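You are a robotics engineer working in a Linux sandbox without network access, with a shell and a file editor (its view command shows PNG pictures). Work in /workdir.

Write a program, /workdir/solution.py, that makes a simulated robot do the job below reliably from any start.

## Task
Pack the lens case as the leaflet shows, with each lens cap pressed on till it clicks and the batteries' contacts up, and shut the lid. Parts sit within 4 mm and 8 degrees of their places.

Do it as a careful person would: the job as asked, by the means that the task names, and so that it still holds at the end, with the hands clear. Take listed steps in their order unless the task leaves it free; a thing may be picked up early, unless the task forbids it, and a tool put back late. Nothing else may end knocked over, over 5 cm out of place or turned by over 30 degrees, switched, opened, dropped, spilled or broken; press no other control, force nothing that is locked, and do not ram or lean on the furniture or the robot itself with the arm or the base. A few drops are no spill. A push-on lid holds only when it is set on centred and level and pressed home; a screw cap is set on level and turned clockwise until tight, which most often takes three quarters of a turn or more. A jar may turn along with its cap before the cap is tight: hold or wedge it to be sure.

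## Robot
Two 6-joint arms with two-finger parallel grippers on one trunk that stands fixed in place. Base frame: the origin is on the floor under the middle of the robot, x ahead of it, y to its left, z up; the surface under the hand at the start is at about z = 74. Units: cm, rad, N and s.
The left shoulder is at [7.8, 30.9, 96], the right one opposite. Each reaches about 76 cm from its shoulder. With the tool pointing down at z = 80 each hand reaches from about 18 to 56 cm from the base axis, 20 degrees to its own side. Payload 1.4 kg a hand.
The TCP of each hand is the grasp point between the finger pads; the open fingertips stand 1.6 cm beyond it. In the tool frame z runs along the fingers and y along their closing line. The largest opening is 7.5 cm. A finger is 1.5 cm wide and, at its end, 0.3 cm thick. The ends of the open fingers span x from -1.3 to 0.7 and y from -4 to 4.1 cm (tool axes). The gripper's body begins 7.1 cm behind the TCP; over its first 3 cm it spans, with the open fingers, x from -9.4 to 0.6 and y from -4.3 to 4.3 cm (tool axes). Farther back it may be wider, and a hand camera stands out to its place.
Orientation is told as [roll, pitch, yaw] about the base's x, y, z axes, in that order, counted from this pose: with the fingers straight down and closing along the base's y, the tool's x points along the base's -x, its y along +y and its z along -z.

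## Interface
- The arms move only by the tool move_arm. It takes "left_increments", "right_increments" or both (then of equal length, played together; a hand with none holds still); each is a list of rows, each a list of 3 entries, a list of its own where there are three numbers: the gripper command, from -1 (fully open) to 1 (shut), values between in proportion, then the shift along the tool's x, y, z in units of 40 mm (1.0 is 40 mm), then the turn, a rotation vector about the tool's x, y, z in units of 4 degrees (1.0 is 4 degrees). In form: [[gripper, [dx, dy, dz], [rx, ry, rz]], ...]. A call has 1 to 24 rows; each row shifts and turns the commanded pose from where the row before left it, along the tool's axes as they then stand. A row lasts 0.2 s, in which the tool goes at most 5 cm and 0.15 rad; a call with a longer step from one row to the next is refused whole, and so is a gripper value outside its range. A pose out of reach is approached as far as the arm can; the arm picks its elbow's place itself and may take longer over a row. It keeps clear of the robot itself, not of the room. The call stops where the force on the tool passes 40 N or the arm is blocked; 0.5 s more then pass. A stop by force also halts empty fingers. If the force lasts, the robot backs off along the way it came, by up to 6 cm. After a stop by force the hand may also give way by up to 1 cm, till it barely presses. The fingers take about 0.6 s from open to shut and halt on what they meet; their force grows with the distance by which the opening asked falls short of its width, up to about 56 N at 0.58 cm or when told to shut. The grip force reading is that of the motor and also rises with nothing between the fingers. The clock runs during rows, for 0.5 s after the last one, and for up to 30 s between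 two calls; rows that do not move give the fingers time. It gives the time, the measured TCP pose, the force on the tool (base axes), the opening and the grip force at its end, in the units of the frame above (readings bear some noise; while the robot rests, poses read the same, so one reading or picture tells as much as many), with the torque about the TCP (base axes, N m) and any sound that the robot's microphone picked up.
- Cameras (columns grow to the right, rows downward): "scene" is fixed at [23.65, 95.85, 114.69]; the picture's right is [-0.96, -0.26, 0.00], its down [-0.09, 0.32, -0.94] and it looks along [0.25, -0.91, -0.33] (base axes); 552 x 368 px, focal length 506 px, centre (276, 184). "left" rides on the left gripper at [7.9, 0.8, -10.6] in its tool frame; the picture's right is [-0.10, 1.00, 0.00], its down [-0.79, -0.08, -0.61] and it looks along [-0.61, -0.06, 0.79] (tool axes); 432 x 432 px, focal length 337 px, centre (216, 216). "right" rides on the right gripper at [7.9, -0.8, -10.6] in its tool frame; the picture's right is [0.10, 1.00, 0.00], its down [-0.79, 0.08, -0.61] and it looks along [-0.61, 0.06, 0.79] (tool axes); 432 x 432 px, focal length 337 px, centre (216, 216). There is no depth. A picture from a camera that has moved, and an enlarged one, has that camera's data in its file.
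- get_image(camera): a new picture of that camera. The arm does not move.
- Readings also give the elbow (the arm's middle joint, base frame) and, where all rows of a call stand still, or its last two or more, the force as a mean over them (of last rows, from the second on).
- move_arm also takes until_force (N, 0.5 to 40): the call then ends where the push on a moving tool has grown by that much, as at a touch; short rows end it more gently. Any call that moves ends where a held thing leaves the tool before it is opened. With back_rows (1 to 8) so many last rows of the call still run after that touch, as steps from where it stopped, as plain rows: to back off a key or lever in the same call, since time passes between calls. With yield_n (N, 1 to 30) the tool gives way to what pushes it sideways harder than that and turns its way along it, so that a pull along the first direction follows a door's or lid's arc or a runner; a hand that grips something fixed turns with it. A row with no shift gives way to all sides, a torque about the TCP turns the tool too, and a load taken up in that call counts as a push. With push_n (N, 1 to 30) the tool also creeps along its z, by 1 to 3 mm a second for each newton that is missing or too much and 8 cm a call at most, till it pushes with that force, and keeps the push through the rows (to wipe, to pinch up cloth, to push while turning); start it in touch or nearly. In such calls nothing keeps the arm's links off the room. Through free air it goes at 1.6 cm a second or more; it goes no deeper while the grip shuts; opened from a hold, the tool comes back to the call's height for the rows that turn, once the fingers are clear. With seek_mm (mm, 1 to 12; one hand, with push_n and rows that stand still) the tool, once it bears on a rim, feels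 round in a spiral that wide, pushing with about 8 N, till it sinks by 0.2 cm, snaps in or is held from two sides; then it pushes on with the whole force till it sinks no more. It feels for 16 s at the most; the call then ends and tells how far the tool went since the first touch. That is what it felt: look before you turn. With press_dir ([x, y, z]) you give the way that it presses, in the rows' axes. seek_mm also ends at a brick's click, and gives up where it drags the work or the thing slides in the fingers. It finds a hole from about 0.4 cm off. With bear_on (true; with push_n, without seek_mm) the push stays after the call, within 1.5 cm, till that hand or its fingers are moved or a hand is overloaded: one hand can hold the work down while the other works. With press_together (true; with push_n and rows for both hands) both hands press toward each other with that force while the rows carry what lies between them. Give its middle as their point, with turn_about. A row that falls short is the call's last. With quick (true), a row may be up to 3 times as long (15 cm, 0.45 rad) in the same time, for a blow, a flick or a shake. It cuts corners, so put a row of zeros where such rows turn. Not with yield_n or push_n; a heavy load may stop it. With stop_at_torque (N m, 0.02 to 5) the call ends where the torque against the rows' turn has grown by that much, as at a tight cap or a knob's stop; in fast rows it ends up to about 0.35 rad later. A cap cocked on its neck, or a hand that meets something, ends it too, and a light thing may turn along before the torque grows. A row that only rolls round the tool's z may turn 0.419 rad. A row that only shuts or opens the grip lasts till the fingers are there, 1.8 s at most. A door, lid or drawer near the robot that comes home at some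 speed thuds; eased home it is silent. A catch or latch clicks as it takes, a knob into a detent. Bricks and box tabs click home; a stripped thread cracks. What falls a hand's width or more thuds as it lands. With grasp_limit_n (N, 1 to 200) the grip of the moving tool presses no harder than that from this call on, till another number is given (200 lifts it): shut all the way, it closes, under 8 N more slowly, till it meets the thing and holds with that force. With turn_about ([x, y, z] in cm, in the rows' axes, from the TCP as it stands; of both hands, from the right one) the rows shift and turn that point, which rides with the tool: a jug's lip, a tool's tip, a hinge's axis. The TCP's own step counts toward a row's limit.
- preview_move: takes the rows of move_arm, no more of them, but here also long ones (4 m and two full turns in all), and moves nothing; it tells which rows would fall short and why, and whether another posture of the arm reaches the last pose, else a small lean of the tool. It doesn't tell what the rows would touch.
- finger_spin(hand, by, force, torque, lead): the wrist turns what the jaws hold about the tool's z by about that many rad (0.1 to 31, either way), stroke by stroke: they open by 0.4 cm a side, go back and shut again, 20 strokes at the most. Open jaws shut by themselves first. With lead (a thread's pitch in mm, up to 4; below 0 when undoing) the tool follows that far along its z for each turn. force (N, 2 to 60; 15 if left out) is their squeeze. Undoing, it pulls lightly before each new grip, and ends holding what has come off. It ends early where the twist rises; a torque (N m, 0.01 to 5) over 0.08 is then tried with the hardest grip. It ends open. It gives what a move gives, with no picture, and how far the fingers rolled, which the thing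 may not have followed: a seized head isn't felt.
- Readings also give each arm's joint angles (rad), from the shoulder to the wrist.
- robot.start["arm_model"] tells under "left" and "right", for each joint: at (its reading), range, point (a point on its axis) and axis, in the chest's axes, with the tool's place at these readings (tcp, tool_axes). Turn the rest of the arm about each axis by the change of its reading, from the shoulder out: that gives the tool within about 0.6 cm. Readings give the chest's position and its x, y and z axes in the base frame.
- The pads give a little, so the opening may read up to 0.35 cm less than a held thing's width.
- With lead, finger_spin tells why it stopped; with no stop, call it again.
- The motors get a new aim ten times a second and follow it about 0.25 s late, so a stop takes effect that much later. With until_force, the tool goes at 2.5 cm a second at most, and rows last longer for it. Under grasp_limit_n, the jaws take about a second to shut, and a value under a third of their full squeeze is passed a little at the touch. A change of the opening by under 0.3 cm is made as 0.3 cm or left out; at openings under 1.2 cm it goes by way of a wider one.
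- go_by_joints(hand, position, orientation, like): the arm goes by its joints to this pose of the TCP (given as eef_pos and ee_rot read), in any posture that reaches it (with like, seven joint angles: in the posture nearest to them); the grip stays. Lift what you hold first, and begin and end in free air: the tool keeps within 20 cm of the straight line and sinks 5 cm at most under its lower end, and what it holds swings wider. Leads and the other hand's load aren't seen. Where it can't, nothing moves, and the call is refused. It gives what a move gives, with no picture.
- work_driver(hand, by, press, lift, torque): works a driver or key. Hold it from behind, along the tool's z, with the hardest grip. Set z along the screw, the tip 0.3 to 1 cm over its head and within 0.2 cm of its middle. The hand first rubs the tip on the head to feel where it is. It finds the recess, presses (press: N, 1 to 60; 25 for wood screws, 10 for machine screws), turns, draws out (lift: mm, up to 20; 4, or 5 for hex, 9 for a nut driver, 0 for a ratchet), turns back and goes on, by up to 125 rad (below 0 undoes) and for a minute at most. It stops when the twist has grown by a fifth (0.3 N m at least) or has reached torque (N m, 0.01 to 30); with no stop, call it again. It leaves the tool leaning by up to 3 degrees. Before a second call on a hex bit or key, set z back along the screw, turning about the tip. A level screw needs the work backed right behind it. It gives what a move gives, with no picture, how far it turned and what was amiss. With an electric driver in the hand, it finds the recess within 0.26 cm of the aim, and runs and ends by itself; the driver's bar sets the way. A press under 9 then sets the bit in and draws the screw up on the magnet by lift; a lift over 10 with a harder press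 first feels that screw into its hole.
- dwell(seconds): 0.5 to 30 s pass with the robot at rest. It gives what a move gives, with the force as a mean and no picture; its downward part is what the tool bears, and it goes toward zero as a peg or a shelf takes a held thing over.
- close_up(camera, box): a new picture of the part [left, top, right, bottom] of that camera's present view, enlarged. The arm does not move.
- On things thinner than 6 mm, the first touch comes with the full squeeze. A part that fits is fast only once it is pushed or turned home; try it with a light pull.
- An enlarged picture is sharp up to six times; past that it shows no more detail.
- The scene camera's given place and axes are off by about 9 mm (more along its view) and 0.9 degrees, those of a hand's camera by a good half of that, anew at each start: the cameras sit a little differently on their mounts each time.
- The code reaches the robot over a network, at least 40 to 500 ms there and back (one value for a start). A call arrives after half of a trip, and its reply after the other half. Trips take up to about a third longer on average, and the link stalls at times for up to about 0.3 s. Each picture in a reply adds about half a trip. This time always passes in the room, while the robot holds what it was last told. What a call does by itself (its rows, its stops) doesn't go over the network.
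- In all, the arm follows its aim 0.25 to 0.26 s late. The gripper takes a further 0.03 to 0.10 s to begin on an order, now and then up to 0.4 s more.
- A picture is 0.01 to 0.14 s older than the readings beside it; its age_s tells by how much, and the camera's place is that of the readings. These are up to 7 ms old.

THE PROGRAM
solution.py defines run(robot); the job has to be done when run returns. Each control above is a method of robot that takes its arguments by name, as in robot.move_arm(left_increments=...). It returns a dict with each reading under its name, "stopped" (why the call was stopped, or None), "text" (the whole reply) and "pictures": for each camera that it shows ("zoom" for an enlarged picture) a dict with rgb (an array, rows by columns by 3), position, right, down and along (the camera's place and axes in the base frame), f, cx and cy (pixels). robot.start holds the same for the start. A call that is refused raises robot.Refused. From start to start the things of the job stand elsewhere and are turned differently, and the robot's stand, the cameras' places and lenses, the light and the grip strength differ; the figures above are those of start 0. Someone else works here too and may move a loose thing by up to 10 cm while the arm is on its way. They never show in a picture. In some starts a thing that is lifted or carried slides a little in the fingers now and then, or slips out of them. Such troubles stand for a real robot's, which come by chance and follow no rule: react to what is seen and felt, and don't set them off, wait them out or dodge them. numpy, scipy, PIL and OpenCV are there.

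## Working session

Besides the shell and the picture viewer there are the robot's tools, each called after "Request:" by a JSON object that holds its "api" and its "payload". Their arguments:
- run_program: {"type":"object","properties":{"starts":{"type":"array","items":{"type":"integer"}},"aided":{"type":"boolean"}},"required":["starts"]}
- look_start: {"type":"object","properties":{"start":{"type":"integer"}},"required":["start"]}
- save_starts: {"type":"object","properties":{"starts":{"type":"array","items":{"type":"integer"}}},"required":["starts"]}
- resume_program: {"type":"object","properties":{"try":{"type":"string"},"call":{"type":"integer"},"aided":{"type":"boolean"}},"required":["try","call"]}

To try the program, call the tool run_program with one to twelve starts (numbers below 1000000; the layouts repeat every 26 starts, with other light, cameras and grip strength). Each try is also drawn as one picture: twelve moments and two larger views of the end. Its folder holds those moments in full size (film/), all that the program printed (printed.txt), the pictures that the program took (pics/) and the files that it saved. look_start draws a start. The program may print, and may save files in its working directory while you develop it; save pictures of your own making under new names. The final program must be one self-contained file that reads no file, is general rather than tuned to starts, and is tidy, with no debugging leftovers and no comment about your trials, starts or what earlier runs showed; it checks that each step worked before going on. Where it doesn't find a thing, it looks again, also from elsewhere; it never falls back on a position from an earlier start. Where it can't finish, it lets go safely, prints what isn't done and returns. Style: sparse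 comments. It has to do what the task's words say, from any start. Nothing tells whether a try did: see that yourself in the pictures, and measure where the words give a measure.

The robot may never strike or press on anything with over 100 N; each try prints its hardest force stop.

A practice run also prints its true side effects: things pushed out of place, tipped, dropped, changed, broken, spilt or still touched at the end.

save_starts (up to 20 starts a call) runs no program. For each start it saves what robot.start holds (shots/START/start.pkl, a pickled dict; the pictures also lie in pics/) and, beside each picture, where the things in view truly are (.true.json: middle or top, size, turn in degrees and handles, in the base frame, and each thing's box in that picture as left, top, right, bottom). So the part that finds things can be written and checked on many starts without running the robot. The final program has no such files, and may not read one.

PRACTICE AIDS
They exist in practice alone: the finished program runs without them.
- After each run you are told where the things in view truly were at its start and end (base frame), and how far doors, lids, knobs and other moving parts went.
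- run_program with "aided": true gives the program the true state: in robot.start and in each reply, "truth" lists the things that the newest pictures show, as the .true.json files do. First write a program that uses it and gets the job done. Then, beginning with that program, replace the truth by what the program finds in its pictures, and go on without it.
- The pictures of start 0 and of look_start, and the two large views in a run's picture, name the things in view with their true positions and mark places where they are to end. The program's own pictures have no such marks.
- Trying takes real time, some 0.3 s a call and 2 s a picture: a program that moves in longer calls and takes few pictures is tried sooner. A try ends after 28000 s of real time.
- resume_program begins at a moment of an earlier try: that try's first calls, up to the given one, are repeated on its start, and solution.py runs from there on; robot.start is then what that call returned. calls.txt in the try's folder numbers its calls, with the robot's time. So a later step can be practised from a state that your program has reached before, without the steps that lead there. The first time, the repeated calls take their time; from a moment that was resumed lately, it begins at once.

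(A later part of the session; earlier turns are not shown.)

```bash
cd /workdir; cat src/h_plan.py src/i_hands.py
```

```text
# Choosing grips. A grip is the tool's pose in the part's frame; grips are tabled by yaw and by tilt of the hand.

TILTS = np.radians(np.arange(-16, 57, 8))
BITE = {'lens': 0.95, 'cap': 1.15, 'filter': 1.3, 'battery': 1.5}
SQUEEZE = {'lens': 40, 'cap': 50, 'filter': 25, 'battery': 35}
Carry = namedtuple('Carry', 'cost arm part grip pose seat')


def cheapest(options):
    return min(options, key=lambda option: option[0])


def grips(part):
    yaws = np.arange(0, 2 * np.pi - 0.01, np.pi / 2 if part.period else np.pi / 10)
    pad = part.size[2] - BITE[part.kind] + 0.5 * np.cos(TILTS) + 0.65 * np.abs(np.sin(TILTS))
    return turn(2, yaws)[:, None] @ shift(z=pad) @ turn(1, -TILTS) @ DOWN @ shift(z=-1.1)


def breadth(part, grip):
    if part.period:
        return np.abs(grip[..., :2, 1]) @ part.size[:2]
    return part.size[0] - 0.62 * (part.kind == 'lens') + 0 * grip[..., 0, 0]


def hover(tool, height):
    """The tool drawn back, halfway between straight up and along its fingers."""
    way = EZ - tool[..., :3, 2]
    return shift(*np.moveaxis(way / way[..., 2:] * np.asarray(height)[..., None], -1, 0)) @ tool


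def hover_height(tool):
    return np.maximum(TABLE + 8.6 - tool[..., 2, 3], 3.5)


def strain(arm, stations, solids, width):
    """How awkward it is to work through each column of tool poses; infinite where it can't be done."""
    q = arm.joints(np.array(stations))
    room, cost = slack(q).min(0), np.full(q.shape[1:-1], np.inf)
    for opening in np.unique(np.round(width, 1)):
        rows = (room > 0.03) & (np.round(width, 1) == opening)
        if rows.any():
            gap, height = np.moveaxis(arm.gaps(q[:, rows], solids, opening).min(0), -1, 0)
            cost[rows] = np.where((gap > 0.3) & (height > 0.15), 0.5 / np.clip(gap, 0.3, 2), np.inf)
    tilt = np.arccos(np.clip(-stations[0][..., 2, 2], -1, 1))
    stretch = np.clip(BEND + 0.7 - q[..., 2].min(0), 0, 0.45)
    return (cost + 0.06 / (np.abs(room) + 0.04) + (tilt / 0.6) ** 2 + (stretch / 0.35) ** 2
            + 0.4 * q[0, ..., 4] ** 2 + 0.12 * q[0, ..., 5] ** 2)


def pick_strain(arm, part, pose, solids):
    tool = pose @ grips(part)
    stations = [tool, shift(z=2.5) @ tool] + [hover(tool, k * hover_height(tool)) for k in (0.5, 1)]
    return strain(arm, stations, solids, np.minimum(breadth(part, grips(part)) + 1.7, 7.5))


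def rise(part):
    return 3.0 if part.kind == 'cap' else DEPTH + 3.5


def place_strain(arm, part, pose, solids):
    tool = pose @ grips(part)
    cost = strain(arm, [shift(z=k * rise(part)) @ tool for k in (0, 0.5, 1)], solids, breadth(part, grips(part)) + 1.0)
    if part.kind == 'cap':
        # A hand that gives way sideways when it presses down would drag the cap off centre.
        q = arm.joints(tool)
        give = (fk(arm.side, loaded(arm.side, q, EZ)) - fk(arm.side, q))[..., :3, 3]
        cost += (np.arccos(unit(give)[..., 2]) / 0.55) ** 2
    return cost


def best_carry(arm, part, picks, places, pose, seat=None):
    """The cheapest grip that suits both ends, with the part turned in its place as that needs."""
    count = len(picks)
    total = picks[:, None] + places[None]
    if part.period:
        total[(np.arange(count)[:, None] + np.arange(count)) % 2 == 1] = np.inf
    # A part that has given trouble is tried with other grips.
    pick, place, tilt = np.unravel_index((total + part.failures * RANDOM.random(total.shape)).argmin(), total.shape)
    return Carry(total[pick, place, tilt], arm, part, grips(part)[pick, tilt], pose @ turn(2, (place - pick) * 2 * np.pi / count), seat)


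def free_spots(world, part, solids, count):
    """Random poses on the table with room around them, and how much."""
    (front, right), (_, left) = world.table
    spots = flat(*RANDOM.uniform([front + 5.5, right + 2, -np.pi], [56, left - 2, np.pi], (count, 3)).T)
    room = np.min([s.distance(spots[:, :3, 3] + EZ * z) for s in solids for z in (1, 5)], 0) - part.size[:2].max() / 2
    return spots[room > 2.5], room[room > 2.5]


# Swinging the lid: the open fingers straddle its edge and ride along with it.

Swing = namedtuple('Swing', 'cost arm way goal')
LID_PLAY = 5 * DEG


def straddle(edge, heading, slant, roll):
    """The tool in the lid's frame, pointing along heading in the lid's plane and by slant down through it."""
    half, sin, cos = LID_DEPTH / 2, np.abs(np.sin(slant)), np.cos(slant)
    depth = half * sin + 1.7
    aside = np.sign(slant) * ((half + depth * sin) / cos - half * cos) / 2
    frame = shift(edge[..., 0], edge[..., 1], half) @ turn(2, heading) @ turn(1, slant)
    return frame @ shift(depth - 1.6, 0, aside) @ turn(1, np.pi / 2) @ turn(2, roll)


def lid_angles(way, start, goal, gap, count):
    """From the angle start to goal, but no lower than where the led point is gap above the case."""
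    return np.linspace(start, np.maximum(goal, -gap / way[..., 1]), count, axis=-1)


def lid_path(case, way, angles):
    """Tool poses at the lid's angles. A way holds the point on the edge, its inward heading, the hand's own
    heading and slant at the start and at the end, and its roll."""
    x, y, inward, veer0, veer1, slant0, slant1, roll = [c[..., None] for c in np.moveaxis(way, -1, 0)]
    share = np.clip((LID_OPEN - angles) / (LID_OPEN - 0.15), 0, 1)
    return lid_frame(case, angles) @ straddle(np.stack([x, y], -1), inward + veer0 + (veer1 - veer0) * share,
                                              slant0 + (slant1 - slant0) * share, roll)


def plan_lid(arm, world, case, start, goal, skip=()):
    """The cheapest way for this arm to lead the lid from one angle to another."""
    edges = [(x, -LID_LENGTH, np.pi / 2) for x in (-13, -9, -5, 5, 9, 13)] + [(-15.5, -15, 0), (15.5, -15, np.pi)]
    k, *rest = grid(range(len(edges)), span(0.9, 0.3), span(0.9, 0.3), span(0.6, 0.2), [0.45, 0.58], [-np.pi / 2, np.pi / 2])
    ways = np.c_[(np.array(edges)[k], *rest)]
    ways = ways[slack(arm.joints(lid_path(case, ways, np.full((1, 1), max(start, goal)))[:, 0])) > 0.04]
    angles = lid_angles(ways, start, goal, 2.2, 7)[:, [0, *range(7), 6]]
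    tools = lid_path(case, ways, angles) @ shift(z=-5 * np.r_[1, np.zeros(7), goal > 0])
    q = arm.joints(tools)
    room = slack(q).min(1)
    cost = 0.1 / (np.abs(room) + 0.05) + np.square(ways[:, 3:6]).sum(1) + np.abs(np.diff(q, axis=1)).max((1, 2))
    solids, hand = world.solids(('lid', *skip), case) + STAND, hand_balls(7.5)
    for best in np.split(np.argsort(np.where(room > 0.04, cost, np.inf))[:min(700, (room > 0.04).sum())], [40, 200]):
        for station in range(8, -1, -1):
            if len(best):
                points = apply(inv(lid_frame(case, angles[best, station])) @ tools[best, station], hand[:, :3])
                lid = np.min([s.distance(points + HINGE * EY) - hand[:, 3] for s in case_solids(shift(), 0)[2:]], (0, 2))
                rest = arm.gaps(q[best, station], solids, 7.5)
                best = best[(rest > [0.1 if station > 6 else 0.5, 1]).all(1) & (lid > 0.1)]
        if len(best):
            return Swing(cost[best[0]], arm, ways[best[0]], goal)
    return Swing(np.inf, arm, None, goal)


# Sliding the case: the shut fingers stand in an empty pocket and pull. It trails like a sledge.

CASE_CENTRE, CASE_GYRATION, PIN_DEPTH = np.array([0, 2.0]), 13.0, 1.8
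Drag = namedtuple('Drag', 'arm pocket way length poses')


def trail(case, pocket, ways, steps):
    """The case's pose after each centimetre for which the pocket is pulled along each of the ways."""
    point, yaw, poses = (case @ np.r_[pocket, 0, 1])[:2], np.full(len(ways), yaw_of(case)), []
    lever = pocket - CASE_CENTRE
    for step in range(1, steps + 1):
        r = turn(2, yaw)[:, :2, :2] @ lever
        yaw = yaw + (r[:, 0] * ways[:, 1] - r[:, 1] * ways[:, 0]) / (CASE_GYRATION ** 2 + lever @ lever)
        poses.append(flat(*(point + step * ways).T, yaw, FOAM) @ shift(*-pocket))
    return np.stack(poses, 1)


def pin_poses(arm, point):
    """Tool poses, by roll and tilt, with the shut fingers' ends at a point of the foam's plane, sunk into it."""
    heading = np.arctan2(point[1] - 30 * arm.side, point[0] - 6)
    lean = flat(*point[:2], heading, FOAM - PIN_DEPTH) @ turn(2, span(0.5, 0.5))[:, None] @ turn(1, -TILTS[1:-1])
    return lean[:, :, None] @ DOWN @ turn(2, span(1.6, 0.8)) @ shift(z=-1.6)


def pin_strain(arm, world, case, pocket, skip=()):
    tool = pin_poses(arm, case @ np.r_[pocket, 0, 1])
    stations = [hover(tool, height) for height in (PIN_DEPTH + 1, PIN_DEPTH + 5)]
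    cost = strain(arm, stations, world.solids(skip, case) + STAND, np.zeros(tool.shape[:-2]))
    return np.where(slack(arm.joints(tool)) > 0.03, cost, np.inf)


def outline(thing):
    """Upright discs (x, y, radius, height) that stand for a thing seen from above."""
    if thing.kind == 'rack':
        points = apply(thing.pose, oblong(0, 0, 0, *thing.size[:2] - 1, 1.5)[0])
        return np.array([[x, y, 0.7, 2] for x, y, _ in points])
    radius = (norm(thing.size[:2]) if thing.period else thing.size[0]) / 2
    return np.array([[*thing.pose[:2, 3], radius, thing.size[2] + 0.5]])


def clearance(cases, discs):
    """How far each disc stays from the case, its handle and its open lid, for many poses of the case."""
    x, y, _ = np.moveaxis(apply(inv(cases), discs[:, :3]), -1, 0)
    back = np.where(discs[:, 3] <= 2, HINGE + 0.5, HINGE + 3.7 + 0.33 * discs[:, 3])
    boxes = (np.abs(x) - 15.5, np.maximum(y - back, -8.7 - y)), (np.abs(x) - 4.8, np.abs(y + 9.4) - 2)
    return np.min([np.hypot(np.maximum(a, 0), np.maximum(b, 0)) for a, b in boxes], 0) - discs[:, 2]


# Taking things and putting them down.

class Hands(Lookout):
    def pick(self, carry):
        arm, part, grip = carry.arm, carry.part, carry.grip
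        self.use(arm)
        across, expected = breadth(part, grip), part.pose
        arm.set_width(min(across + 1.7, 7.5), grasp_limit_n=SQUEEZE[part.kind])
        tool = expected @ grip
        arm.travel(arm.joints(hover(tool, hover_height(tool))))
        pose = self.inspect(arm, part)
        if pose is None:
            self.lose(part)
        if norm(pose[:2, 3] - expected[:2, 3]) > 1:
            raise Trouble(f'the {part.name} has moved')
        tool = pose @ grip
        arm.go(hover(tool, BITE[part.kind] + 0.6))
        arm.settle(hover(tool, BITE[part.kind] + 0.6), 0.25, 0.4)
        arm.go(tool, 0.6)
        for higher in (0, 0.25, 0.5):
            arm.settle(shift(z=higher) @ tool, 0.15, 0.12)
            arm.set_width(0, 6)
            misfit = arm.width - across + 0.1
            if abs(misfit) < 0.35:
                break
            arm.set_width(min(across + 1.7, 7.5), 3)
            if misfit < 0.4 - across:
                self.world.empty.append(pose[:2, 3])
                self.lose(part)
            # Only a lens that was taken by its wider ring is worth another try, a little higher.
            if part.kind != 'lens' or not 0 < misfit < 1 or higher > 0.4:
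                raise Trouble(f'the grip on the {part.name} failed')
        # The closing fingers centre the part and square it up.
        arm.hold = arm.first_hold = from_twist(to_twist(inv(arm.tool) @ tool) * [1, 0, 1, 0, 1, 0]) @ inv(grip)
        arm.held, arm.held_width = part, arm.width
        arm.go(shift(z=2.5) @ arm.tool, 0.5)
        self.check_hold(arm)

    def lose(self, part):
        thing = self.world.rack if part.kind == 'filter' else part
        self.lost, thing.pose = thing.pose[:3, 3], None
        raise Trouble(f'the {thing.name} is not where it was')

    def check_hold(self, arm, view=None):
        """Finds how the part sits in the fingers; it may have slid or swung about the pads."""
        part = arm.held
        view = view or self.view(arm, part.solid(arm.tool @ arm.hold).corners(0.6))
        x, z, pitch = grid(span(0.66, 0.06), span(1.2, 0.06) - 0.24, span(24 * DEG, 1.5 * DEG))
        holds = shift(x, 0, z + 1.1) @ turn(1, pitch) @ shift(z=-1.1) @ arm.first_hold
        unlikely = 0.09 * np.log1p((x * x + z * z) / 0.16 + (pitch / 0.06) ** 2)
        hold = holds[np.argmax(match(view, part.close, view.tool @ holds, 0.06) - unlikely)]
        R = np.kron(np.eye(2), hold[:3, :3])
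        fit = Fit(view, part.close, inv(arm.mount) @ hold, (0.14, 0.08, 0.05),
                  R.T @ doubt(0.05, 0.06, 0.05, 0.015, 0.01, 0.015) @ R)
        if fit.support > 0.6:
            arm.hold = arm.mount @ fit.pose
        part.pose = arm.tool @ arm.hold

    def tool_for(self, arm, pose, planned):
        """The tool's pose that puts the held part at pose, turned as near to the planned one as the part allows."""
        tool = pose @ inv(arm.hold)
        error = wrap(yaw_of(planned @ turn(2, np.pi / 2)) - yaw_of(tool @ turn(2, np.pi / 2)))
        return pose @ turn(2, error - wrap(error, arm.held.period) if arm.held.period else error) @ inv(arm.hold)

    def sight(self, arm, seat):
        """The held part's place as the hand's camera has it from here, and whether it failed to show as it should."""
        world, part = self.world, arm.held
        part.pose = arm.tool @ arm.hold
        view = self.view(arm).without([part.solid()])
        case = world.see_case(view)
        missed, case = case is None and world.shown(view) >= 30, world.case if case is None else case
        if part.kind != 'cap':
            self.check_hold(arm)
            return case @ seat, missed
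        lens = world.part('lens', part.colour)
        lens.pose = case @ lens.seat
        view = self.view(arm, np.vstack([part.solid().corners(0.4), DEPTH * EZ + lens.solid().corners(0.3)[:20]]))
        self.check_hold(arm, view)
        view = view.without([part.solid()])
        fit = Fit(view, world.unhidden(view, lens.model, lens.pose, (lens, part)) or lens.model, inv(view.pose) @ lens.pose,
                  (0.35, 0.2, 0.1, 0.06), doubt(0.15, 0.15, 0.04, 0.003, 0.003, 0.001))
        return (fit.world @ inv(lens.seat) @ seat, False) if fit.support > 0.5 else (case @ seat, missed)

    def insert(self, carry):
        world, arm, part = self.world, carry.arm, carry.part
        depth = CAP_DEPTH if part.kind == 'cap' else DEPTH
        goal = world.case @ carry.seat

        def target(up):
            tool = self.tool_for(arm, goal, carry.pose @ carry.grip)
            if slack(arm.joints(tool)) < -0.1 or lean_of(inv(carry.pose @ carry.grip) @ tool) > 12 * DEG:
                raise Trouble(f'the {part.name} has swung in the fingers')
            return shift(z=up) @ tool

        def height():
            return (inv(goal) @ arm.tool @ arm.hold)[2, 3]

        arm.travel(arm.joints(target(rise(part))))
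        goal, missed_before = self.sight(arm, carry.seat)
        for nudge in (0, 0, -0.2, 0.2, 0):
            arm.go(target(depth + 1))
            arm.settle(target(depth + 1), 0.2, 0.3)
            goal, missed = self.sight(arm, carry.seat)
            if missed and missed_before:
                world.case_lost = True
                raise Trouble('the case is not where it was')
            goal, missed_before = shift(*nudge * unit(arm.tool[:3, 0] * [1, 1, 0])) @ goal, missed
            arm.go(target(depth + 0.45), 0.3)
            arm.settle(target(depth + 0.45), 0.1, 0.2)
            if (self.press_on if part.kind == 'cap' else self.slide_in)(arm, target, height):
                arm.line(shift(z=-0.2) @ arm.tool, 0.6)
                self.let_go(arm, 1.0)
                part.seat = carry.seat
                arm.go(shift(z=4) @ arm.tool)
                return self.check_seat(arm, part)
            arm.line(arm.tool, 0.6)
            arm.go(shift(z=depth + 1.2 - height()) @ arm.tool, 0.5)
            self.check_hold(arm)
        raise Trouble(f'the {part.name} does not go in')

    def check_seat(self, arm, part):
        world = self.world
        seated = world.case @ part.seat
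        view = self.view(arm, part.solid(seated).corners(1.0))
        poses = seated @ shift(*grid(span(0.48, 0.08), span(0.48, 0.08), np.arange(-0.4, DEPTH + 0.3, 0.1)))
        scores = match(view, world.unhidden(view, part.close, seated, (part,)) or part.close, poses, 0.08)
        return view, poses, scores

    def slide_in(self, arm, target, height):
        """Lowers the part into its pocket; one that catches on the rim is led back to the middle and wiggled."""
        arm.line(target(DEPTH - 1.8), 0.25)
        aside = np.zeros(3)
        for radius in (0, 0, 0.3, 0.55):
            if height() > DEPTH - 0.7:
                aside = np.clip(aside + (target(0) - arm.tool)[:3, 3] * [1, 1, 0], -1, 1)
                arm.push(shift(*aside) @ target(height()), -5 * EZ, 0.3)
            if height() > DEPTH - 0.7 and radius:
                arm.play([shift(*step) @ arm.aim for step in circle(0, 0, 0, radius, 8)[0]] + [arm.aim])
        if height() < DEPTH - 0.7:
            arm.line(target(-0.7), 0.3)
        if 0.4 <= height() < DEPTH - 0.7:
            arm.push(target(0), -7 * EZ)
        return height() < 0.5

    def press_on(self, arm, target, height):
        """Presses straight down till the cap clicks; one that stays on the lens's rim is felt round it first."""
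        arm.heard = ''
        arm.line(target(CAP_DEPTH - 0.5), 0.2)
        arm.push(target(height()), -5 * EZ)
        if height() > CAP_DEPTH - 0.35:
            down = {'press_dir': (-arm.tool[2, :3]).tolist()}
            if arm.play([], 3, push_n=12, seek_mm=4, **down):
                arm.play([shift(z=-0.3 * k) @ arm.aim for k in (1, 2, 3)], 0, until_force=0.5)
        for force in (11, 17, 24):
            if 'snap' not in arm.heard and height() < CAP_DEPTH - 0.35:
                arm.push(target(height()), -force * EZ)
        return 'snap' in arm.heard

    def let_go(self, arm, room):
        arm.set_width(min(arm.width + room, 7.5), 2)
        arm.held.pose, arm.held = arm.tool @ arm.hold, None
        arm.aim = fk(arm.side, arm.q)

    def set_down(self, carry):
        arm, part = carry.arm, carry.part

        def target(up):
            return shift(z=up) @ self.tool_for(arm, carry.pose, carry.pose @ carry.grip)

        arm.travel(arm.joints(target(2.5)))
        self.check_hold(arm)
        arm.go(target(0.6), 0.6)
        arm.settle(target(0.6), 0.4, 0.25)
        arm.line(target(-0.7), 0.25)
        arm.line(shift(z=-0.15) @ arm.tool, 0.4)
        self.let_go(arm, 1.8)
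        part.pose = level(part.pose, TABLE)
        arm.go(hover(arm.tool, hover_height(arm.tool)), 0.7)
        if self.inspect(arm, part) is None:
            self.lose(part)

    def carry(self, carry):
        self.pick(carry)
        (self.set_down if carry.seat is None else self.insert)(carry)

    def drag(self, drag):
        world, arm = self.world, drag.arm
        self.use(arm)
        arm.set_width(0, 3)
        costs = [pin_strain(arm, world, case, drag.pocket) for case in (world.case, drag.poses[-1])]
        choice = np.unravel_index(np.argmin(sum(costs)), costs[0].shape)

        def pin(way):
            return pin_poses(arm, (world.case @ np.r_[drag.pocket, 0, 1])[:2] + way * drag.way)[choice]

        def gone():
            return (arm.tool @ shift(z=1.6) - pin(0) @ shift(z=1.6))[:2, 3] @ drag.way

        arm.travel(arm.joints(hover(pin(0), PIN_DEPTH + 5)))
        world.see_case(self.view(arm))
        arm.go(hover(pin(0), PIN_DEPTH + 0.6), 0.7)
        arm.settle(hover(pin(0), PIN_DEPTH + 0.6), 0.25, 0.3)
        arm.line(hover(pin(0), -0.3), 0.4)
        short = arm.tool[2, 3] - pin(0)[2, 3]
        if short > PIN_DEPTH - 0.6:
            raise Trouble('the fingers do not go into the pocket')
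        end, force = drag.length + (1.5 if drag.pocket[1] > 0 else 0.7), 0.0
        for _ in range(30):
            before = gone()
            if before > end - 0.4 or force > 26 or arm.tool[2, 3] > pin(before)[2, 3] + max(short + 0.5, 1.2):
                break
            # Fingers that lean against the way would ride out of the pocket unless they bear down.
            arm.push(pin(min(before + 1.5, end)), force * np.r_[drag.way, min(drag.way @ arm.tool[:2, 2], 0)], 0.7)
            force = max(force + 3 * (min(1.3, end - before) - gone() + before), 0)
        share = int(np.clip(gone() - end + drag.length - 0.5, 0, len(drag.poses) - 1))
        arm.line(shift(*-0.5 * drag.way) @ arm.tool, 0.7)
        arm.aim = fk(arm.side, arm.q)
        world.calibration.put_case(drag.poses[share], 1.5)
        world.case_lost = True
        arm.go(hover(arm.tool, PIN_DEPTH + 5))

    def find_case(self):
        """Looks for the case where it is thought to be, then all around."""
        world, views = self.world, []
        for arm in sorted(self.arms, key=lambda arm: norm(arm.q - arm.park), reverse=True) * 2:
            self.use(arm)
            points = apply(world.case, CASE_EDGES.place[::5])
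            for view in self.view_of(arm, points, ('case',), 30 + 4 * len(views)):
                views.append(view)
                world.calibration.put_case(world.case, 1.5)
                if world.see_case(view) is not None or len(views) > 1 and world.search_case(views):
                    world.case_lost = False
                    return
        raise Trouble('the case was not found')

    def swing(self, swing):
        world, (_, arm, way, goal) = self.world, swing
        self.use(arm)
        arm.set_width(7.5, 3)
        angles = lid_angles(way, world.lid, goal - LID_PLAY * (goal == LID_AJAR), 1.3, int(abs(goal - world.lid) / 0.05) + 2)
        tools = lid_path(world.case, way, angles)
        arm.travel(arm.joints(tools[0] @ shift(z=-5)))
        for back in (2.5, 0):
            arm.go(tools[0] @ shift(z=-back), 0.7)
            arm.settle(tools[0] @ shift(z=-back), 0.3, 0.3)
        arm.play(fk(arm.side, arm.joints(tools)))
        world.lid = goal
        if goal:
            arm.go(lid_path(world.case, way, np.array([goal]))[0], 0.5)
            arm.go(arm.tool @ shift(z=-5), 0.7)
        else:
            out = -(world.case @ turn(2, way[2]))[:3, 0]
            arm.line(shift(*2.4 * out - 0.3 * EZ) @ tools[-1], 0.2)
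            arm.go(shift(*1.2 * out + 6 * EZ) @ arm.tool)
        self.see_lid(arm)

    def see_lid(self, arm):
        world, angles = self.world, np.radians(np.arange(-3, 112, 0.7))
        points = apply(lid_frame(world.case, world.lid), oblong(0, -HINGE, 2, 31, 17.4, 3)[0])
        for distance in (34, 42):
            for view in self.view_of(arm, points, ('case', 'lid', *world.parts), distance):
                scores = match(view, LID_EDGES, lid_frame(world.case, angles), 0.35)
                fit = Fit(view, LID_EDGES, inv(view.pose) @ lid_frame(world.case, angles[scores.argmax()]),
                          (0.6, 0.4, 0.2, 0.1), doubt(0.3, 0.3, 0.2, 0.04, 0.004, 0.012))
                if fit.support > 0.5 and fit.count > 30:
                    angle = -to_twist(inv(world.case) @ fit.world)[3]
                    world.lid = 0.0 if angle < 3 * DEG else LID_OPEN if angle > LID_OPEN - 4 * DEG else angle
                    return

    def put_back(self, arm):
        """Stands the held part on the table, however it sits in the fingers."""
        part, grip = arm.held, inv(arm.hold)
        solids = self.world.solids((part,)) + STAND
        spots = free_spots(self.world, part, solids, 3000)[0]
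        tips = apply(grip, hand_balls(arm.width)[:, :3])[:, 2] - hand_balls(arm.width)[:, 3]
        tool = shift(z=max(0.2 - tips.min(), 0)) @ spots @ grip
        cost = strain(arm, [tool, shift(z=2.5) @ tool, hover(tool, 5)], solids, np.full(len(spots), min(arm.width + 1.8, 7.5)))
        cost += norm(tool[:, :3, 3] - arm.tool[:3, 3]) / 15
        if not np.isfinite(cost).any():
            raise Trouble(f'there is nowhere to put the {part.name}')
        self.set_down(Carry(cost.min(), arm, part, grip, spots[cost.argmin()], None))
```

```bash
cd /workdir; cat src/j_job.py; cat dev/dbg.py dev/full.py dev/drop.py dev/b.sh dev/build.py dev/rep.sh dev/sh.py
```

```text
# Deciding what to do next.

KINDS = 'lens', 'cap', 'filter', 'battery'
LIMIT = {'take': 5.5, 'lens': 4.5, 'cap': 4.5, 'filter': 4.5, 'battery': 4.5, 'lid': 4.0}
Need = namedtuple('Need', 'part strain limit')


def least_strain(picks, places):
    return min(table.min() for table in picks.values()) + min(table.min() for _, _, table in places)


class Planner(Hands):
    def around(self, part, case=None, skip=(), lid=None):
        """The solids to stay clear of while handling a part; a cap is to touch its lens."""
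        lenses = [p for p in self.world.parts if part.kind == 'cap' and p.colour == part.colour and p.seat is not None]
        return self.world.solids((part, *skip, *lenses), case, lid) + STAND

    def picks(self, part, pose, solids):
        return {arm: pick_strain(arm, part, pose, solids) for arm in self.arms}

    def places(self, part, case, solids):
        return [(arm, seat, place_strain(arm, part, case @ seat, solids))
                for arm in self.arms for seat in self.world.free_seats(part)]

    def direct(self, part, picks, places, case):
        return cheapest(best_carry(arm, part, picks[arm], table, case @ seat, seat) for arm, seat, table in places)

    def aside(self, part, case, avoid=()):
        """To the best spot on the table from which to take the part to its seat once the case is at this pose."""
        picks = self.picks(part, part.pose, self.around(part))
        places = self.places(part, case, self.around(part, case, self.world.loose(), LID_OPEN))
        solids = self.world.solids((part,)) + STAND + case_solids(case)
        options = [Carry(np.inf, None, part, None, None, None)]
        for spot, room in list(zip(*free_spots(self.world, part, solids + list(avoid), 800)))[:50]:
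            there = self.picks(part, spot, solids)
            first = cheapest(best_carry(arm, part, picks[arm], there[arm], spot) for arm in picks)
            second = min(self.direct(part, there, places, case).cost, 10)
            options.append(first._replace(cost=first.cost + second + 4 / room + norm(spot[:3, 3] - part.pose[:3, 3]) / 80))
        return cheapest(options)

    def next_carry(self, part):
        """Straight to its seat, or first to a spot where the same or the other hand can take it better."""
        solids, case = self.around(part), self.world.case
        picks, places = self.picks(part, part.pose, solids), self.places(part, case, solids)
        direct = self.direct(part, picks, places, case)
        if direct.cost <= least_strain(picks, places) + {'cap': 1.5, 'filter': 10}.get(part.kind, 3):
            return direct
        relay = self.aside(part, case)
        return direct if direct.cost < relay.cost else relay

    def unblock(self, parts):
        """The carry that takes away a neighbour which keeps the hands from one of these parts."""
        case = self.world.case
        standing = [p for p in self.world.loose() if p.kind != 'filter' and p.pose is not None]
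        for part in parts:
            near = sorted(set(standing) - {part}, key=lambda p: norm(p.pose[:2, 3] - part.pose[:2, 3]))[:4]
            for others in [[p] for p in near] + [near]:
                picks = self.picks(part, part.pose, self.around(part, skip=others))
                places = self.places(part, case, self.around(part, skip=others, lid=LID_OPEN))
                if others and np.isfinite(least_strain(picks, places)):
                    keep_out = [Solid(part.pose, (-9, 9), (-9, 9), (0, 6), 9)]
                    carry = cheapest(self.aside(other, case, keep_out) for other in others)
                    if np.isfinite(carry.cost):
                        return carry
        return None

    def taking(self, part, *lids):
        """The need to reach a part with the lid at one of these angles. The limit allows for a far part's own strain."""
        def strain_at(case):
            return min(table.min() for lid in lids
                       for table in self.picks(part, part.pose, self.around(part, case, self.world.loose(), lid)).values())
        return Need(part, strain_at, max(LIMIT['take'], strain_at(shift(x=500)) + 1.5))

    def placing(self, part, seat):
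        earlier = [p for p in self.world.loose() if KINDS.index(p.kind) <= KINDS.index(part.kind)]

        def strain_at(case):
            solids = self.around(part, case, self.world.loose(), LID_OPEN)
            solids += [p.solid(case @ s) for p in earlier for s in p.seats() if norm(s[:2, 3] - seat[:2, 3]) > 1]
            return min(place_strain(arm, part, case @ seat, solids).min() for arm in self.arms)
        return Need(part, strain_at, LIMIT[part.kind])

    def shutting(self):
        def strain_at(case):
            return min(plan_lid(arm, self.world, case, LID_OPEN, 0.0, self.world.loose()).cost for arm in self.arms)
        return Need(None, strain_at, LIMIT['lid'])

    def swing_to(self, goal):
        return cheapest(plan_lid(arm, self.world, self.world.case, self.world.lid, goal) for arm in self.arms)

    def pull_options(self, case, pockets, discs, least):
        """Every drag from this pose by an arm that reaches a pocket, with the discs that it comes too near."""
        ways = circle(0, 0, 0, 1, 16)[0][:, :2]
        corners = case_solids(shift())[0].corners()
        front = min(apply(self.world.case, corners)[:, 0].min() - 0.5, self.world.table[0, 0] + 0.5)
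        for pocket in pockets:
            cost, arm = cheapest((pin_strain(arm, self.world, case, pocket, self.world.loose()).min(), arm) for arm in self.arms)
            if cost < 5:
                poses = trail(case, pocket, ways, 11)
                near = np.logical_or.accumulate(clearance(poses, discs) < least, 1)
                on_table = apply(poses, corners)[..., 0].min(-1) > front
                for k, length in zip(*grid(range(len(ways)), (3, 5, 7, 9, 11))):
                    if on_table[k, length - 1]:
                        yield (Drag(arm, pocket, ways[k], length, poses[k, :length]), near[k, length - 1],
                               cost + 6 * self.bad_pockets.count(tuple(pocket)))

    def plan_drags(self, needs, spare):
        """The cheapest drags after which all needs are met, and the parts to take out of their way first.
        spare holds the needs to reach those parts that can be taken at present."""
        world, movable = self.world, {need.part for need in spare}
        things = [t for t in world.loose() + [world.rack] if t.pose is not None]
        owners = np.array([t for t in things for _ in outline(t)] + [None] * len(world.leaflet_outline()))
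        discs = np.vstack([outline(t) for t in things] + [world.leaflet_outline()])
        least = np.minimum(clearance(world.case, discs) - 0.2, 1.5)
        pockets = {tuple(seat[:2, 3]) for p in world.loose('lens') + world.loose('battery') for seat in world.free_seats(p)}
        heap, order, tried, expanded = [(0.0, 0, (), frozenset(), False)], itertools.count(1), set(), set()

        def cell(case, size):
            return tuple(np.round(np.r_[case[:2, 3], 18 * yaw_of(case)] / size))

        def holds(need, drag):
            return all(need.strain(case) < need.limit - 0.7 for case in drag.poses[:-3:-1])

        def pinned(drag):
            return pin_strain(drag.arm, world, drag.poses[-1], drag.pocket, world.loose()).min() < 5

        while heap and len(tried) < 2500:
            cost, _, drags, in_way, done = heapq.heappop(heap)
            if done:
                return drags, in_way
            case = drags[-1].poses[-1] if drags else world.case
            if drags and cell(case, 2) not in tried:
                unmet = next((need for need in needs if not holds(need, drags[-1])), None)
                if unmet:
                    needs = [unmet] + [need for need in needs if need is not unmet]
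                elif pinned(drags[-1]):
                    buried = {need.part for need in spare if not holds(need, drags[-1])} - in_way
                    heapq.heappush(heap, (cost + 3 * len(buried), next(order), drags, in_way | buried, True))
                else:
                    continue
                tried.add(cell(case, 2))
            if len(drags) < 4 and cell(case, 4) not in expanded and (not drags or pinned(drags[-1])):
                expanded.add(cell(case, 4))
                for drag, near, effort in self.pull_options(case, map(np.array, sorted(pockets)), discs, least):
                    met = frozenset(owners[near]) - in_way
                    if met <= movable and cell(drag.poses[-1], 2) not in tried:
                        extra = 2.5 + drag.length / 6 + effort / 2 + 3 * len(met)
                        heapq.heappush(heap, (cost + extra, next(order), drags + (drag,), in_way | met, False))
        return None

    def next_move(self):
        """The case is slid till all is in reach, parts behind the lid are fetched with it half lowered, then all is packed."""
        world, case, loose = self.world, self.world.case, self.world.loose()
        if not loose:
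            return self.swing_to(0.0)
        known = [p for p in loose if p.pose is not None]
        spare = [need for need in (self.taking(p, LID_OPEN) for p in known) if need.strain(case) <= need.limit]
        shut_in = [p for p in known if p not in [need.part for need in spare]]
        lowered = world.lid if world.lid < 1.4 else LID_AJAR + LID_PLAY
        behind = [n.part for n in (self.taking(p, lowered) for p in shut_in)
                  if n.part.kind != 'filter' and n.strain(case) <= n.limit and n.part.failures < 6]
        if world.lid < LID_OPEN:
            carry = cheapest([Carry(np.inf, *[None] * 5)] + [self.aside(p, case, case_solids(case)) for p in behind])
            carry = carry if np.isfinite(carry.cost) else self.unblock(behind)
            if carry:
                return carry
            for part in shut_in:
                part.failures += 3
            return self.swing_to(LID_OPEN)
        due = next(world.loose(kind) for kind in KINDS if world.loose(kind))
        needs = [self.taking(p, LID_OPEN) if p.kind == 'filter' else self.taking(p, LID_OPEN, LID_AJAR + LID_PLAY)
                 for p in shut_in + [need.part for need in spare if need.part.kind == 'filter']]
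        needs = [need for need in needs if np.isfinite(need.limit)] + [self.shutting()]
        needs += [self.placing(p, seat) for p in {p.name: p for p in loose}.values() for seat in world.free_seats(p)]
        spare = [need for need in spare if need.part.kind != 'filter']
        unmet = [need for need in needs if need.strain(case) > need.limit]
        if len(known) < len(loose) and self.peeks < 1 and np.isfinite(self.swing_to(LID_AJAR).cost):
            self.peeks += 1
            return self.swing_to(LID_AJAR)
        plan = unmet and self.hopeful and self.plan_drags(unmet + [n for n in needs if n not in unmet], spare)
        self.hopeful = self.hopeful and plan is not None
        if plan:
            return self.clear_way(*plan, due)
        carries = [self.next_carry(p) for p in due if p.pose is not None and p not in behind]
        carry = min(carries, key=lambda carry: carry.cost + 2 * carry.part.failures, default=None)
        if behind and np.isfinite(self.swing_to(LID_AJAR).cost):
            self.hopeful = True
            return self.swing_to(LID_AJAR)
        if carry and np.isfinite(carry.cost):
            return carry
        for need in unmet:
            plan = need.part in due and self.plan_drags([need], spare)
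            if plan:
                return self.clear_way(*plan, due)
        if not carries:
            raise Trouble(f'the {due[0].name} was not found')
        return self.unblock([carry.part for carry in carries])

    def clear_way(self, drags, in_way, due):
        """Packs or sets aside one of the parts in the case's way; with none left, the first drag."""
        if not in_way:
            return drags[0]
        swept = [s for drag in drags for case in drag.poses[::2] for s in case_solids(case)]
        options = []
        for part in in_way:
            carry = self.next_carry(part) if part in due else None
            if not (carry and carry.seat is not None and carry.cost < 6
                    and all(norm(carry.seat[:2, 3] - drag.pocket) > 1 for drag in drags) and part.kind != 'battery'):
                carry = self.aside(part, drags[-1].poses[-1], swept)
            options.append(carry)
        carry = cheapest(options)
        return carry if np.isfinite(carry.cost) else self.unblock(list(in_way))


class Packer(Planner):
    def __init__(self, robot):
        super().__init__(robot)
        self.hopeful, self.move, self.peeks, self.bad_pockets = True, None, 0, []

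    def pack(self):
        self.survey()
        world, troubles = self.world, 0
        for _ in range(90):
            try:
                if troubles and self.move is not None:
                    self.recover()
                self.step()
                if not world.loose() and world.lid < 3 * DEG:
                    return
            except Trouble as trouble:
                print(trouble)
                troubles += 1 + 4 * (self.move == 'search')
                if troubles > 20:
                    raise
        raise Trouble('it takes too many steps')

    def step(self):
        world = self.world
        self.move = 'search'
        if world.case_lost:
            self.find_case()
        if self.lost is not None:
            self.search([t for t in world.loose() + [world.rack] if t.kind != 'filter'], near=self.lost)
            self.lost = None
        move = self.next_move()
        if move is None:
            raise Trouble('the next part is out of reach')
        self.move = move
        if isinstance(self.move, Swing):
            if self.move.way is None:
                raise Trouble('the lid is out of reach')
            self.swing(self.move)
            if any(p.pose is None for p in world.parts):
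                self.lost = (world.case @ shift(y=HINGE + 9))[:3, 3]
        else:
            (self.drag if isinstance(self.move, Drag) else self.carry)(self.move)
        self.move = None

    def recover(self):
        """Takes back any push, gets the hand clear, and stands a part that it still holds on the table."""
        if isinstance(self.move, Carry):
            self.move.part.failures += 1
        if isinstance(self.move, Drag):
            self.bad_pockets.append(tuple(self.move.pocket))
        self.move = 'recover'
        for arm in self.arms:
            if norm((arm.q - arm.park) * LEVER) < 4:
                continue
            if arm.held is not None and arm.width < arm.held_width - 0.45:
                self.lost, arm.held.pose, arm.held = arm.tool[:3, 3], None, None
            arm.line(arm.tool, 0.6)
            if arm.tool[2, 3] < TABLE + 12:
                arm.go(shift(z=3) @ arm.tool, 0.6)
                arm.go(hover(arm.tool, max(TABLE + 12 - arm.tool[2, 3], 0.0)))
            if arm.held is not None:
                self.check_hold(arm)
                self.put_back(arm)

    def withdraw(self):
        for arm in self.arms:
            arm.travel(arm.park)


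def run(robot):
    packer = Packer(robot)
    try:
        packer.pack()
        packer.withdraw()
    except Trouble as trouble:
        print('Not finished:', trouble)
# ---- development appendix ----
import json as _json, time as _time, pickle as _pickle, traceback as _tb, os as _os
np.set_printoptions(precision=2,suppress=True,linewidth=200)
class Spy:
    def __init__(s,r): s.r=r;s.start=r.start;s.Refused=r.Refused;s.n=0;s.t=0;s.truth={};s.last=r.start;s.note(r.start)
    def note(s,x):
        s.now=x.get('truth') or getattr(s,'now',[])
        new={}
        if x.get('truth'): print(_json.dumps([s.n,s.t,[{k:t[k] for k in('name','centre','yaw','tilt','foot_top_z','now') if k in t} for t in x['truth']]]),file=open('truth.jsonl','a'))
        for t in x.get('truth') or []: new.setdefault(t['name'],[]).append(t)
        for n,l in new.items():
            s.truth[n]=l+[o for o in s.truth.get(n,[]) if n=='camera battery' and len(l)<2 and norm(np.subtract(o['centre'],l[0]['centre']))>3][:1]
    def __getattr__(s,name):
        def f(**k):
            x=getattr(s.r,name)(**k);s.n+=1;s.t=x.get('t',s.t);s.note(x)
            if 't' in x: s.last=x
            if name!='get_image' and name!='close_up' and JOB is not None:
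                for a in JOB.arms:
                    if a.name+'_increments' in k:
                        c=copy.copy(a);c.read(x);rows=k[a.name+'_increments']
                        print(s.n,round(s.t,1),a.name,len(rows),'at',c.tool[:3,3],'off',fk(a.side,c.q)[:3,3]-a.aim[:3,3],'F',c.force,'w',c.width,{q:v for q,v in k.items() if 'incr' not in q},file=open('trace.txt','a'))
                        if len(k)>1: print('   ',x['text'][:600].replace('\n',' | '),file=open('trace.txt','a'))
            for l in x['text'].splitlines():
                if any(w in l.lower() for w in('sound','heard','click','thud','left the','slip')): log('TEXT',l[:200])
            if x.get('stopped'): log('STOP',x['stopped'][:130])
            if x.get('pictures'): s.pic=list(x['pictures'].values())[0]
            return x
        return f
SPY=None;JOB=None
def log(*a): print(f'[{SPY.n} {SPY.t:.0f}s]',*a,file=open('log.txt','a'))
def tname(t): return {'lens':f'{t.colour}-ringed lens','cap':f'{t.colour} lens cap','battery':'camera battery','rack':'filter rack','filter':f'{t.colour} filter'}[t.kind]
def true_case():
    c=SPY.truth['lens case'][0];return flat(*c['centre'][:2],c['yaw']*DEG,FOAM)@shift(y=1.3)
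def true_poses(t): return [flat(*x['centre'][:2],x['yaw']*DEG,x['foot_top_z'][0]) for x in SPY.truth.get(tname(t),[])]
def true_err(t):
    if t.pose is None: return 'none'
    if not true_poses(t) or 'lens case' not in SPY.truth: return '?'
    G=JOB.world.case@inv(true_case());return round(float(min(norm((G@P)[:2,3]-t.pose[:2,3]) for P in true_poses(t))),2)
_vi=View.__init__
def _v(s,p,a): _vi(s,p,a);s.rgb=np.asarray(p['rgb']);s.n=SPY.n
View.__init__=_v
def snap(v,items,tag):
    im=np.ascontiguousarray((255*(v.rgb/255.)**.7).astype(np.uint8));im[np.isnan(v.log[...,0])&(np.indices(im.shape[:2]).sum(0)%12==0)]=0
    for m,T,idx in items:
        for pts,col in((m.place[m.facing(inv(T)[:3,3])],(255,0,255)),(m.place[idx] if len(idx) else m.place[:0],(0,255,255))):
            uv=v.pixels(apply(T,pts))
            for p in uv[np.isfinite(uv[:,0])]:
                if abs(p).max()<3000: cv2.circle(im,(int((p[0]-.5)*16),int((p[1]-.5)*16)),14,col,-1,16,4)
    cv2.putText(im,f'{v.n} {tag}',(4,424),0,0.5,(255,255,0),1,16);_os.makedirs('dbg',exist_ok=True);cv2.imwrite(f'dbg/{v.n:04d}_{tag.split()[0]}.jpg',im[...,::-1])
_fi=Fit.__init__
def _f(s,view,model,*a,**k): _fi(s,view,model,*a,**k);s.model=model;view.last=s
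Fit.__init__=_f
def traced(cls,name,after):
    old=getattr(cls,name)
    def new(s,*a,**k):
        r=old(s,*a,**k);after(s,r,*a,**k);return r
    setattr(cls,name,new)
def _refit(s,r,view,thing,pose,within):
    f=getattr(view,'last',None);tag=f'refit {thing.name} '+(f'm{r.merit:.2f} s{r.support:.2f} moved {r.world[:3,3]-pose[:3,3]}' if r else 'NONE')
    snap(view,[(f.model,f.pose,f.index)] if f else [],tag);log(' ',tag);dump(view,'refit',part=thing.name,pose=pose,within=within)
traced(World,'refit',_refit)
def save_state(j,fn=None):
    w=j.world;_pickle.dump(dict(x=w.calibration.x,P=w.calibration.P,leaflet=w.leaflet,lid=w.lid,table=w.table,things=[(t.pose,t.seat) for t in w.parts+[w.rack]],truth=SPY.truth,n=SPY.n,
        lens={a.name:a.lens for a in j.arms},grip=[a.grip for a in j.arms],more={k:getattr(j,k,None) for k in('hopeful','peeks')}),open(fn or f'state{SPY.n}.pkl','wb'))
def load_state(cls,robot,fn):
    global SPY,JOB
    S=_pickle.load(open(fn,'rb'));SPY=Spy(robot);SPY.start=dict(robot.start,pictures=S['lens']);SPY.n=S['n'];SPY.truth=S['truth'];JOB=j=cls(SPY);w=j.world
    w.calibration.x,w.calibration.P,w.leaflet,w.lid,w.case_known=S['x'],S['P'],S['leaflet'],S['lid'],True
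    w.table=S.get('table',np.array([[25.,-40],[70,40]]))
    for t,(p,k) in zip(w.parts+[w.rack],S['things']):
        t.pose=p;t.seat=None if k is None or k is False else min(t.seats(),key=lambda a:norm((w.case@a-p)[:2,3])) if k is True else k
    for a,g in zip(j.arms,S['grip']): a.grip=g
    j.__dict__.update(S.get('more',{}))
    return j
def dump(v,tag,**k):
    _os.makedirs('views',exist_ok=True);w=JOB.world
    _pickle.dump(dict(png=cv2.imencode('.jpg',v.rgb,[cv2.IMWRITE_JPEG_QUALITY,97,cv2.IMWRITE_JPEG_SAMPLING_FACTOR,0x111111])[1],f=v.f,centre=v.centre,q=v.q,width=v.width,side=v.arm.side,x=w.calibration.x.copy(),truth=SPY.now,known=SPY.truth,things=[(t.pose,t.seat) for t in w.parts+[w.rack]],lid=w.lid,**k),open(f'views/{v.n:04d}_{tag}.pkl','wb'))
_ch=Hands.check_hold
def _check(s,arm,view=None):
    old=arm.hold;view=view or s.view(arm,arm.held.solid(arm.tool@arm.hold).corners(0.6));r=_ch(s,arm,view);f=view.last;new=arm.hold
    snap(view,[(f.model,f.pose,f.index)],f'hold s{f.support:.2f} n{f.count}');dump(view,'hold',part=arm.held.name,first=arm.first_hold,old=old,new=new)
    d=to_twist(shift(z=-1.1)@new@inv(arm.first_hold)@shift(z=1.1))
    log(f'  hold s{f.support:.2f} n{f.count} w{arm.width} shift',d[:3],'turn',d[3:]/DEG);return r
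Hands.check_hold=_check
_sc=World.see_case
def _see(s,view):
    r=_sc(s,view)
    if s.table is not None: dump(view,'case',case=r)
    return r
World.see_case=_see
def _tilt(T): return round(np.degrees(np.arccos(np.clip(-T[2,2],-1,1))))
def _nm(s,m):
    if m is None: return
    if isinstance(m,Drag): log('MOVE drag',m.arm.name,m.pocket,m.way,m.length,'from',s.world.case[:2,3],round(yaw_of(s.world.case)/DEG),'to',m.poses[-1][:2,3],round(yaw_of(m.poses[-1])/DEG))
    elif isinstance(m,Swing): log('MOVE lid',m.arm.name,round(m.goal/DEG),round(m.cost,1),m.way)
    else: log('MOVE',m.part.name,m.arm.name,'tilt',_tilt(m.grip),'cost',round(m.cost,1),'from',m.part.pose[:2,3],'err',true_err(m.part),'SEAT' if m.seat is not None else f'aside {m.pose[:2,3]}')
_next=Packer.next_move
def _n(s):
    save_state(s);m=_next(s);_nm(s,m);return m
Packer.next_move=_n
def _truth(part,seat):
    if 'lens case' not in SPY.truth or not true_poses(part): return ''
    P=min([inv(true_case()@seat)@P for P in true_poses(part)],key=lambda P:norm(P[:3,3]))
    return f"TRUE {P[:3,3]} yaw {round(wrap(yaw_of(P),np.pi)/DEG) if part.period else 0} tilt {[t['tilt'] for t in SPY.truth[tname(part)]]}"
def _ins(s,r,arm,target,height): log('  IN',r,f'h {height():.2f}',arm.force,_truth(arm.held,s.move.seat))
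traced(Hands,'slide_in',_ins);traced(Hands,'press_on',_ins)
traced(Hands,'sight',lambda s,r,arm,seat:log('  sight missed',r[1],'elbow %.2f'%(arm.q[2]-BEND),'est',(inv(r[0])@arm.tool@arm.hold)[:3,3],_truth(arm.held,seat)))
traced(Hands,'see_lid',lambda s,r,arm:log('  lid',round(s.world.lid/DEG,1),[t['now'] for t in SPY.truth.get('lens case lid',[])]))
traced(Hands,'find_case',lambda s,r:log('  case',s.world.case[:2,3],round(yaw_of(s.world.case)/DEG),(true_case()[:2,3],round(yaw_of(true_case())/DEG)) if SPY.truth else ''))
traced(Lookout,'search',lambda s,r,*a,**k:log('  search',r,[(t.name,true_err(t)) for t in s.world.parts+[s.world.rack] if t.seat is None and (true_err(t) in('none',) or true_err(t)!='?' and true_err(t)>0.7)],'leaflet',s.world.leaflet is not None))
def _seat(s,r,arm,part):
    view,poses,scores=r;k=scores.argmax();seated=s.world.case@part.seat;d=(inv(seated)@poses[k])[:3,3]
    snap(view,[(part.close,inv(view.pose)@poses[k],[])],f'seat {scores[k]:.2f}');dump(view,'seat',part=part.name,seat=part.seat)
    log(f'  seat {scores[k]:.2f}',d,_truth(part,part.seat))
traced(Hands,'check_seat',_seat)
traced(World,'measure_table',lambda s,r,v:log('  table',s.table.ravel(),'cal',s.calibration.x[3:]*np.tile([57.3]*6+[1,1,1,57.3,57.3,57.3]*2,2)))
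_rec=Packer.recover
def _r(s): log('RECOVER');_rec(s)
Packer.recover=_r
_run=run
def run(robot):
    global SPY,JOB
    SPY=Spy(robot);init=Packer.__init__
    def new(s,r):
        global JOB
        init(s,r);JOB=s
    Packer.__init__=new
    if RESUME:
        j=load_state(Packer,robot,RESUME);Packer.__new__=lambda c,r:j;Packer.__init__=lambda s,r:None;j.survey=lambda:None
    try: _run(SPY)
    except Exception: _tb.print_exc(file=_sys.stdout)
    log('END cpu',round(_time.process_time()))
import sys as _sys
RESUME=None
_print=print
def print(*a,**k):
    if 'file' not in k and SPY is not None: log('!!',*a)
    _print(*a,**k)
_look=Arm.look
def _lk(s,*a):
    n=SPY.n;v=_look(s,*a)
    if SPY.n>n+1: log('  retook',(SPY.n-n-1)//2,'elbow %.2f'%(s.q[2]-BEND))
    return v
Arm.look=_lk
# deliberate drops: DROP(part) -> bool is asked at each travel with a held part
_rng=np.random.default_rng(5)
DROP=lambda part:False
_travel=Arm.travel
def _tr(s,goal,skip=()):
    if s.held is None or not DROP(s.held): return _travel(s,goal,skip)
    def play(poses,*a,**k):
        del s.play
        poses=list(poses);n=int(_rng.integers(2,len(poses)));held=s.held
        if n>3: s.play(poses[:n-3],0)
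        rows=[];g=[s.grip]*min(n,3)+[1-(s.width+1.0)/3.75]*1
        for T,grip in zip(poses[max(n-3,0) if n>3 else 0:],g):
            step,s.aim=to_twist(inv(s.aim)@T),T;rows.append([grip,(step[:3]/4).tolist(),(step[3:]/(4*DEG)).tolist()])
        s.read(s.robot.move_arm(**{s.name+'_increments':rows}));s.aim=fk(s.side,s.q);P=s.tool@s.hold
        s.play([],5) if 0 else None
        s.read(s.robot.move_arm(**{s.name+'_increments':[[1,[0,0,0],[0,0,0]]]*5}))
        log('DROPPED',held.name,'row',n,'of',len(poses),'at',P[:3,3],'lean',round(lean_of(P)/DEG))
        raise Trouble(f'the {held.name} has slipped out')
    s.play=play
    try: return _travel(s,goal,skip)
    finally: s.__dict__.pop('play',None)
Arm.travel=_tr
# usage: b.sh [state.pkl] [extra appendix...]
cd /workdir; st=$1; [ -n "$st" ] && shift
if [ -n "$st" ] && [ "$st" != - ]; then echo "RESUME='/workdir/runs/$st'" > /tmp/res.py; else echo > /tmp/res.py; fi
python dev/build.py dev/dbg.py dev/full.py /tmp/res.py "$@"
import sys,glob
s=''.join(open(f).read() for f in sorted(glob.glob('/workdir/src/[a-z]_*.py')))
for f in sys.argv[1:]: s+='\n\n'+open(f).read()
open('/workdir/solution.py','w').write(s);print(len(s.splitlines()),'lines')
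# usage: rep.sh RUNPREFIX : short report
for r in /workdir/runs/$1*; do echo "== $(basename $r) moves $(grep -c MOVE $r/log.txt) retries $(grep -c 'IN False' $r/log.txt) $(tail -1 $r/log.txt)"; grep '!!\|heard: [^s]' $r/log.txt | cut -c1-110 | head -${2:-8}; done
import sys,glob,cv2,numpy as np
d=sys.argv[1];a,b=int(sys.argv[2]),int(sys.argv[3]);pat=sys.argv[4] if len(sys.argv)>4 else ''
F=[f for f in sorted(glob.glob(f'/workdir/runs/{d}/dbg/*{pat}*.jpg')) if a<=int(f.split('/')[-1][:4])<=b][:12]
I=[cv2.imread(f) for f in F];c=min(4,len(I));I+=[I[0]*0]*(-len(I)%c)
cv2.imwrite('/workdir/view/a.png',np.vstack([np.hstack(I[i:i+c]) for i in range(0,len(I),c)]))
```

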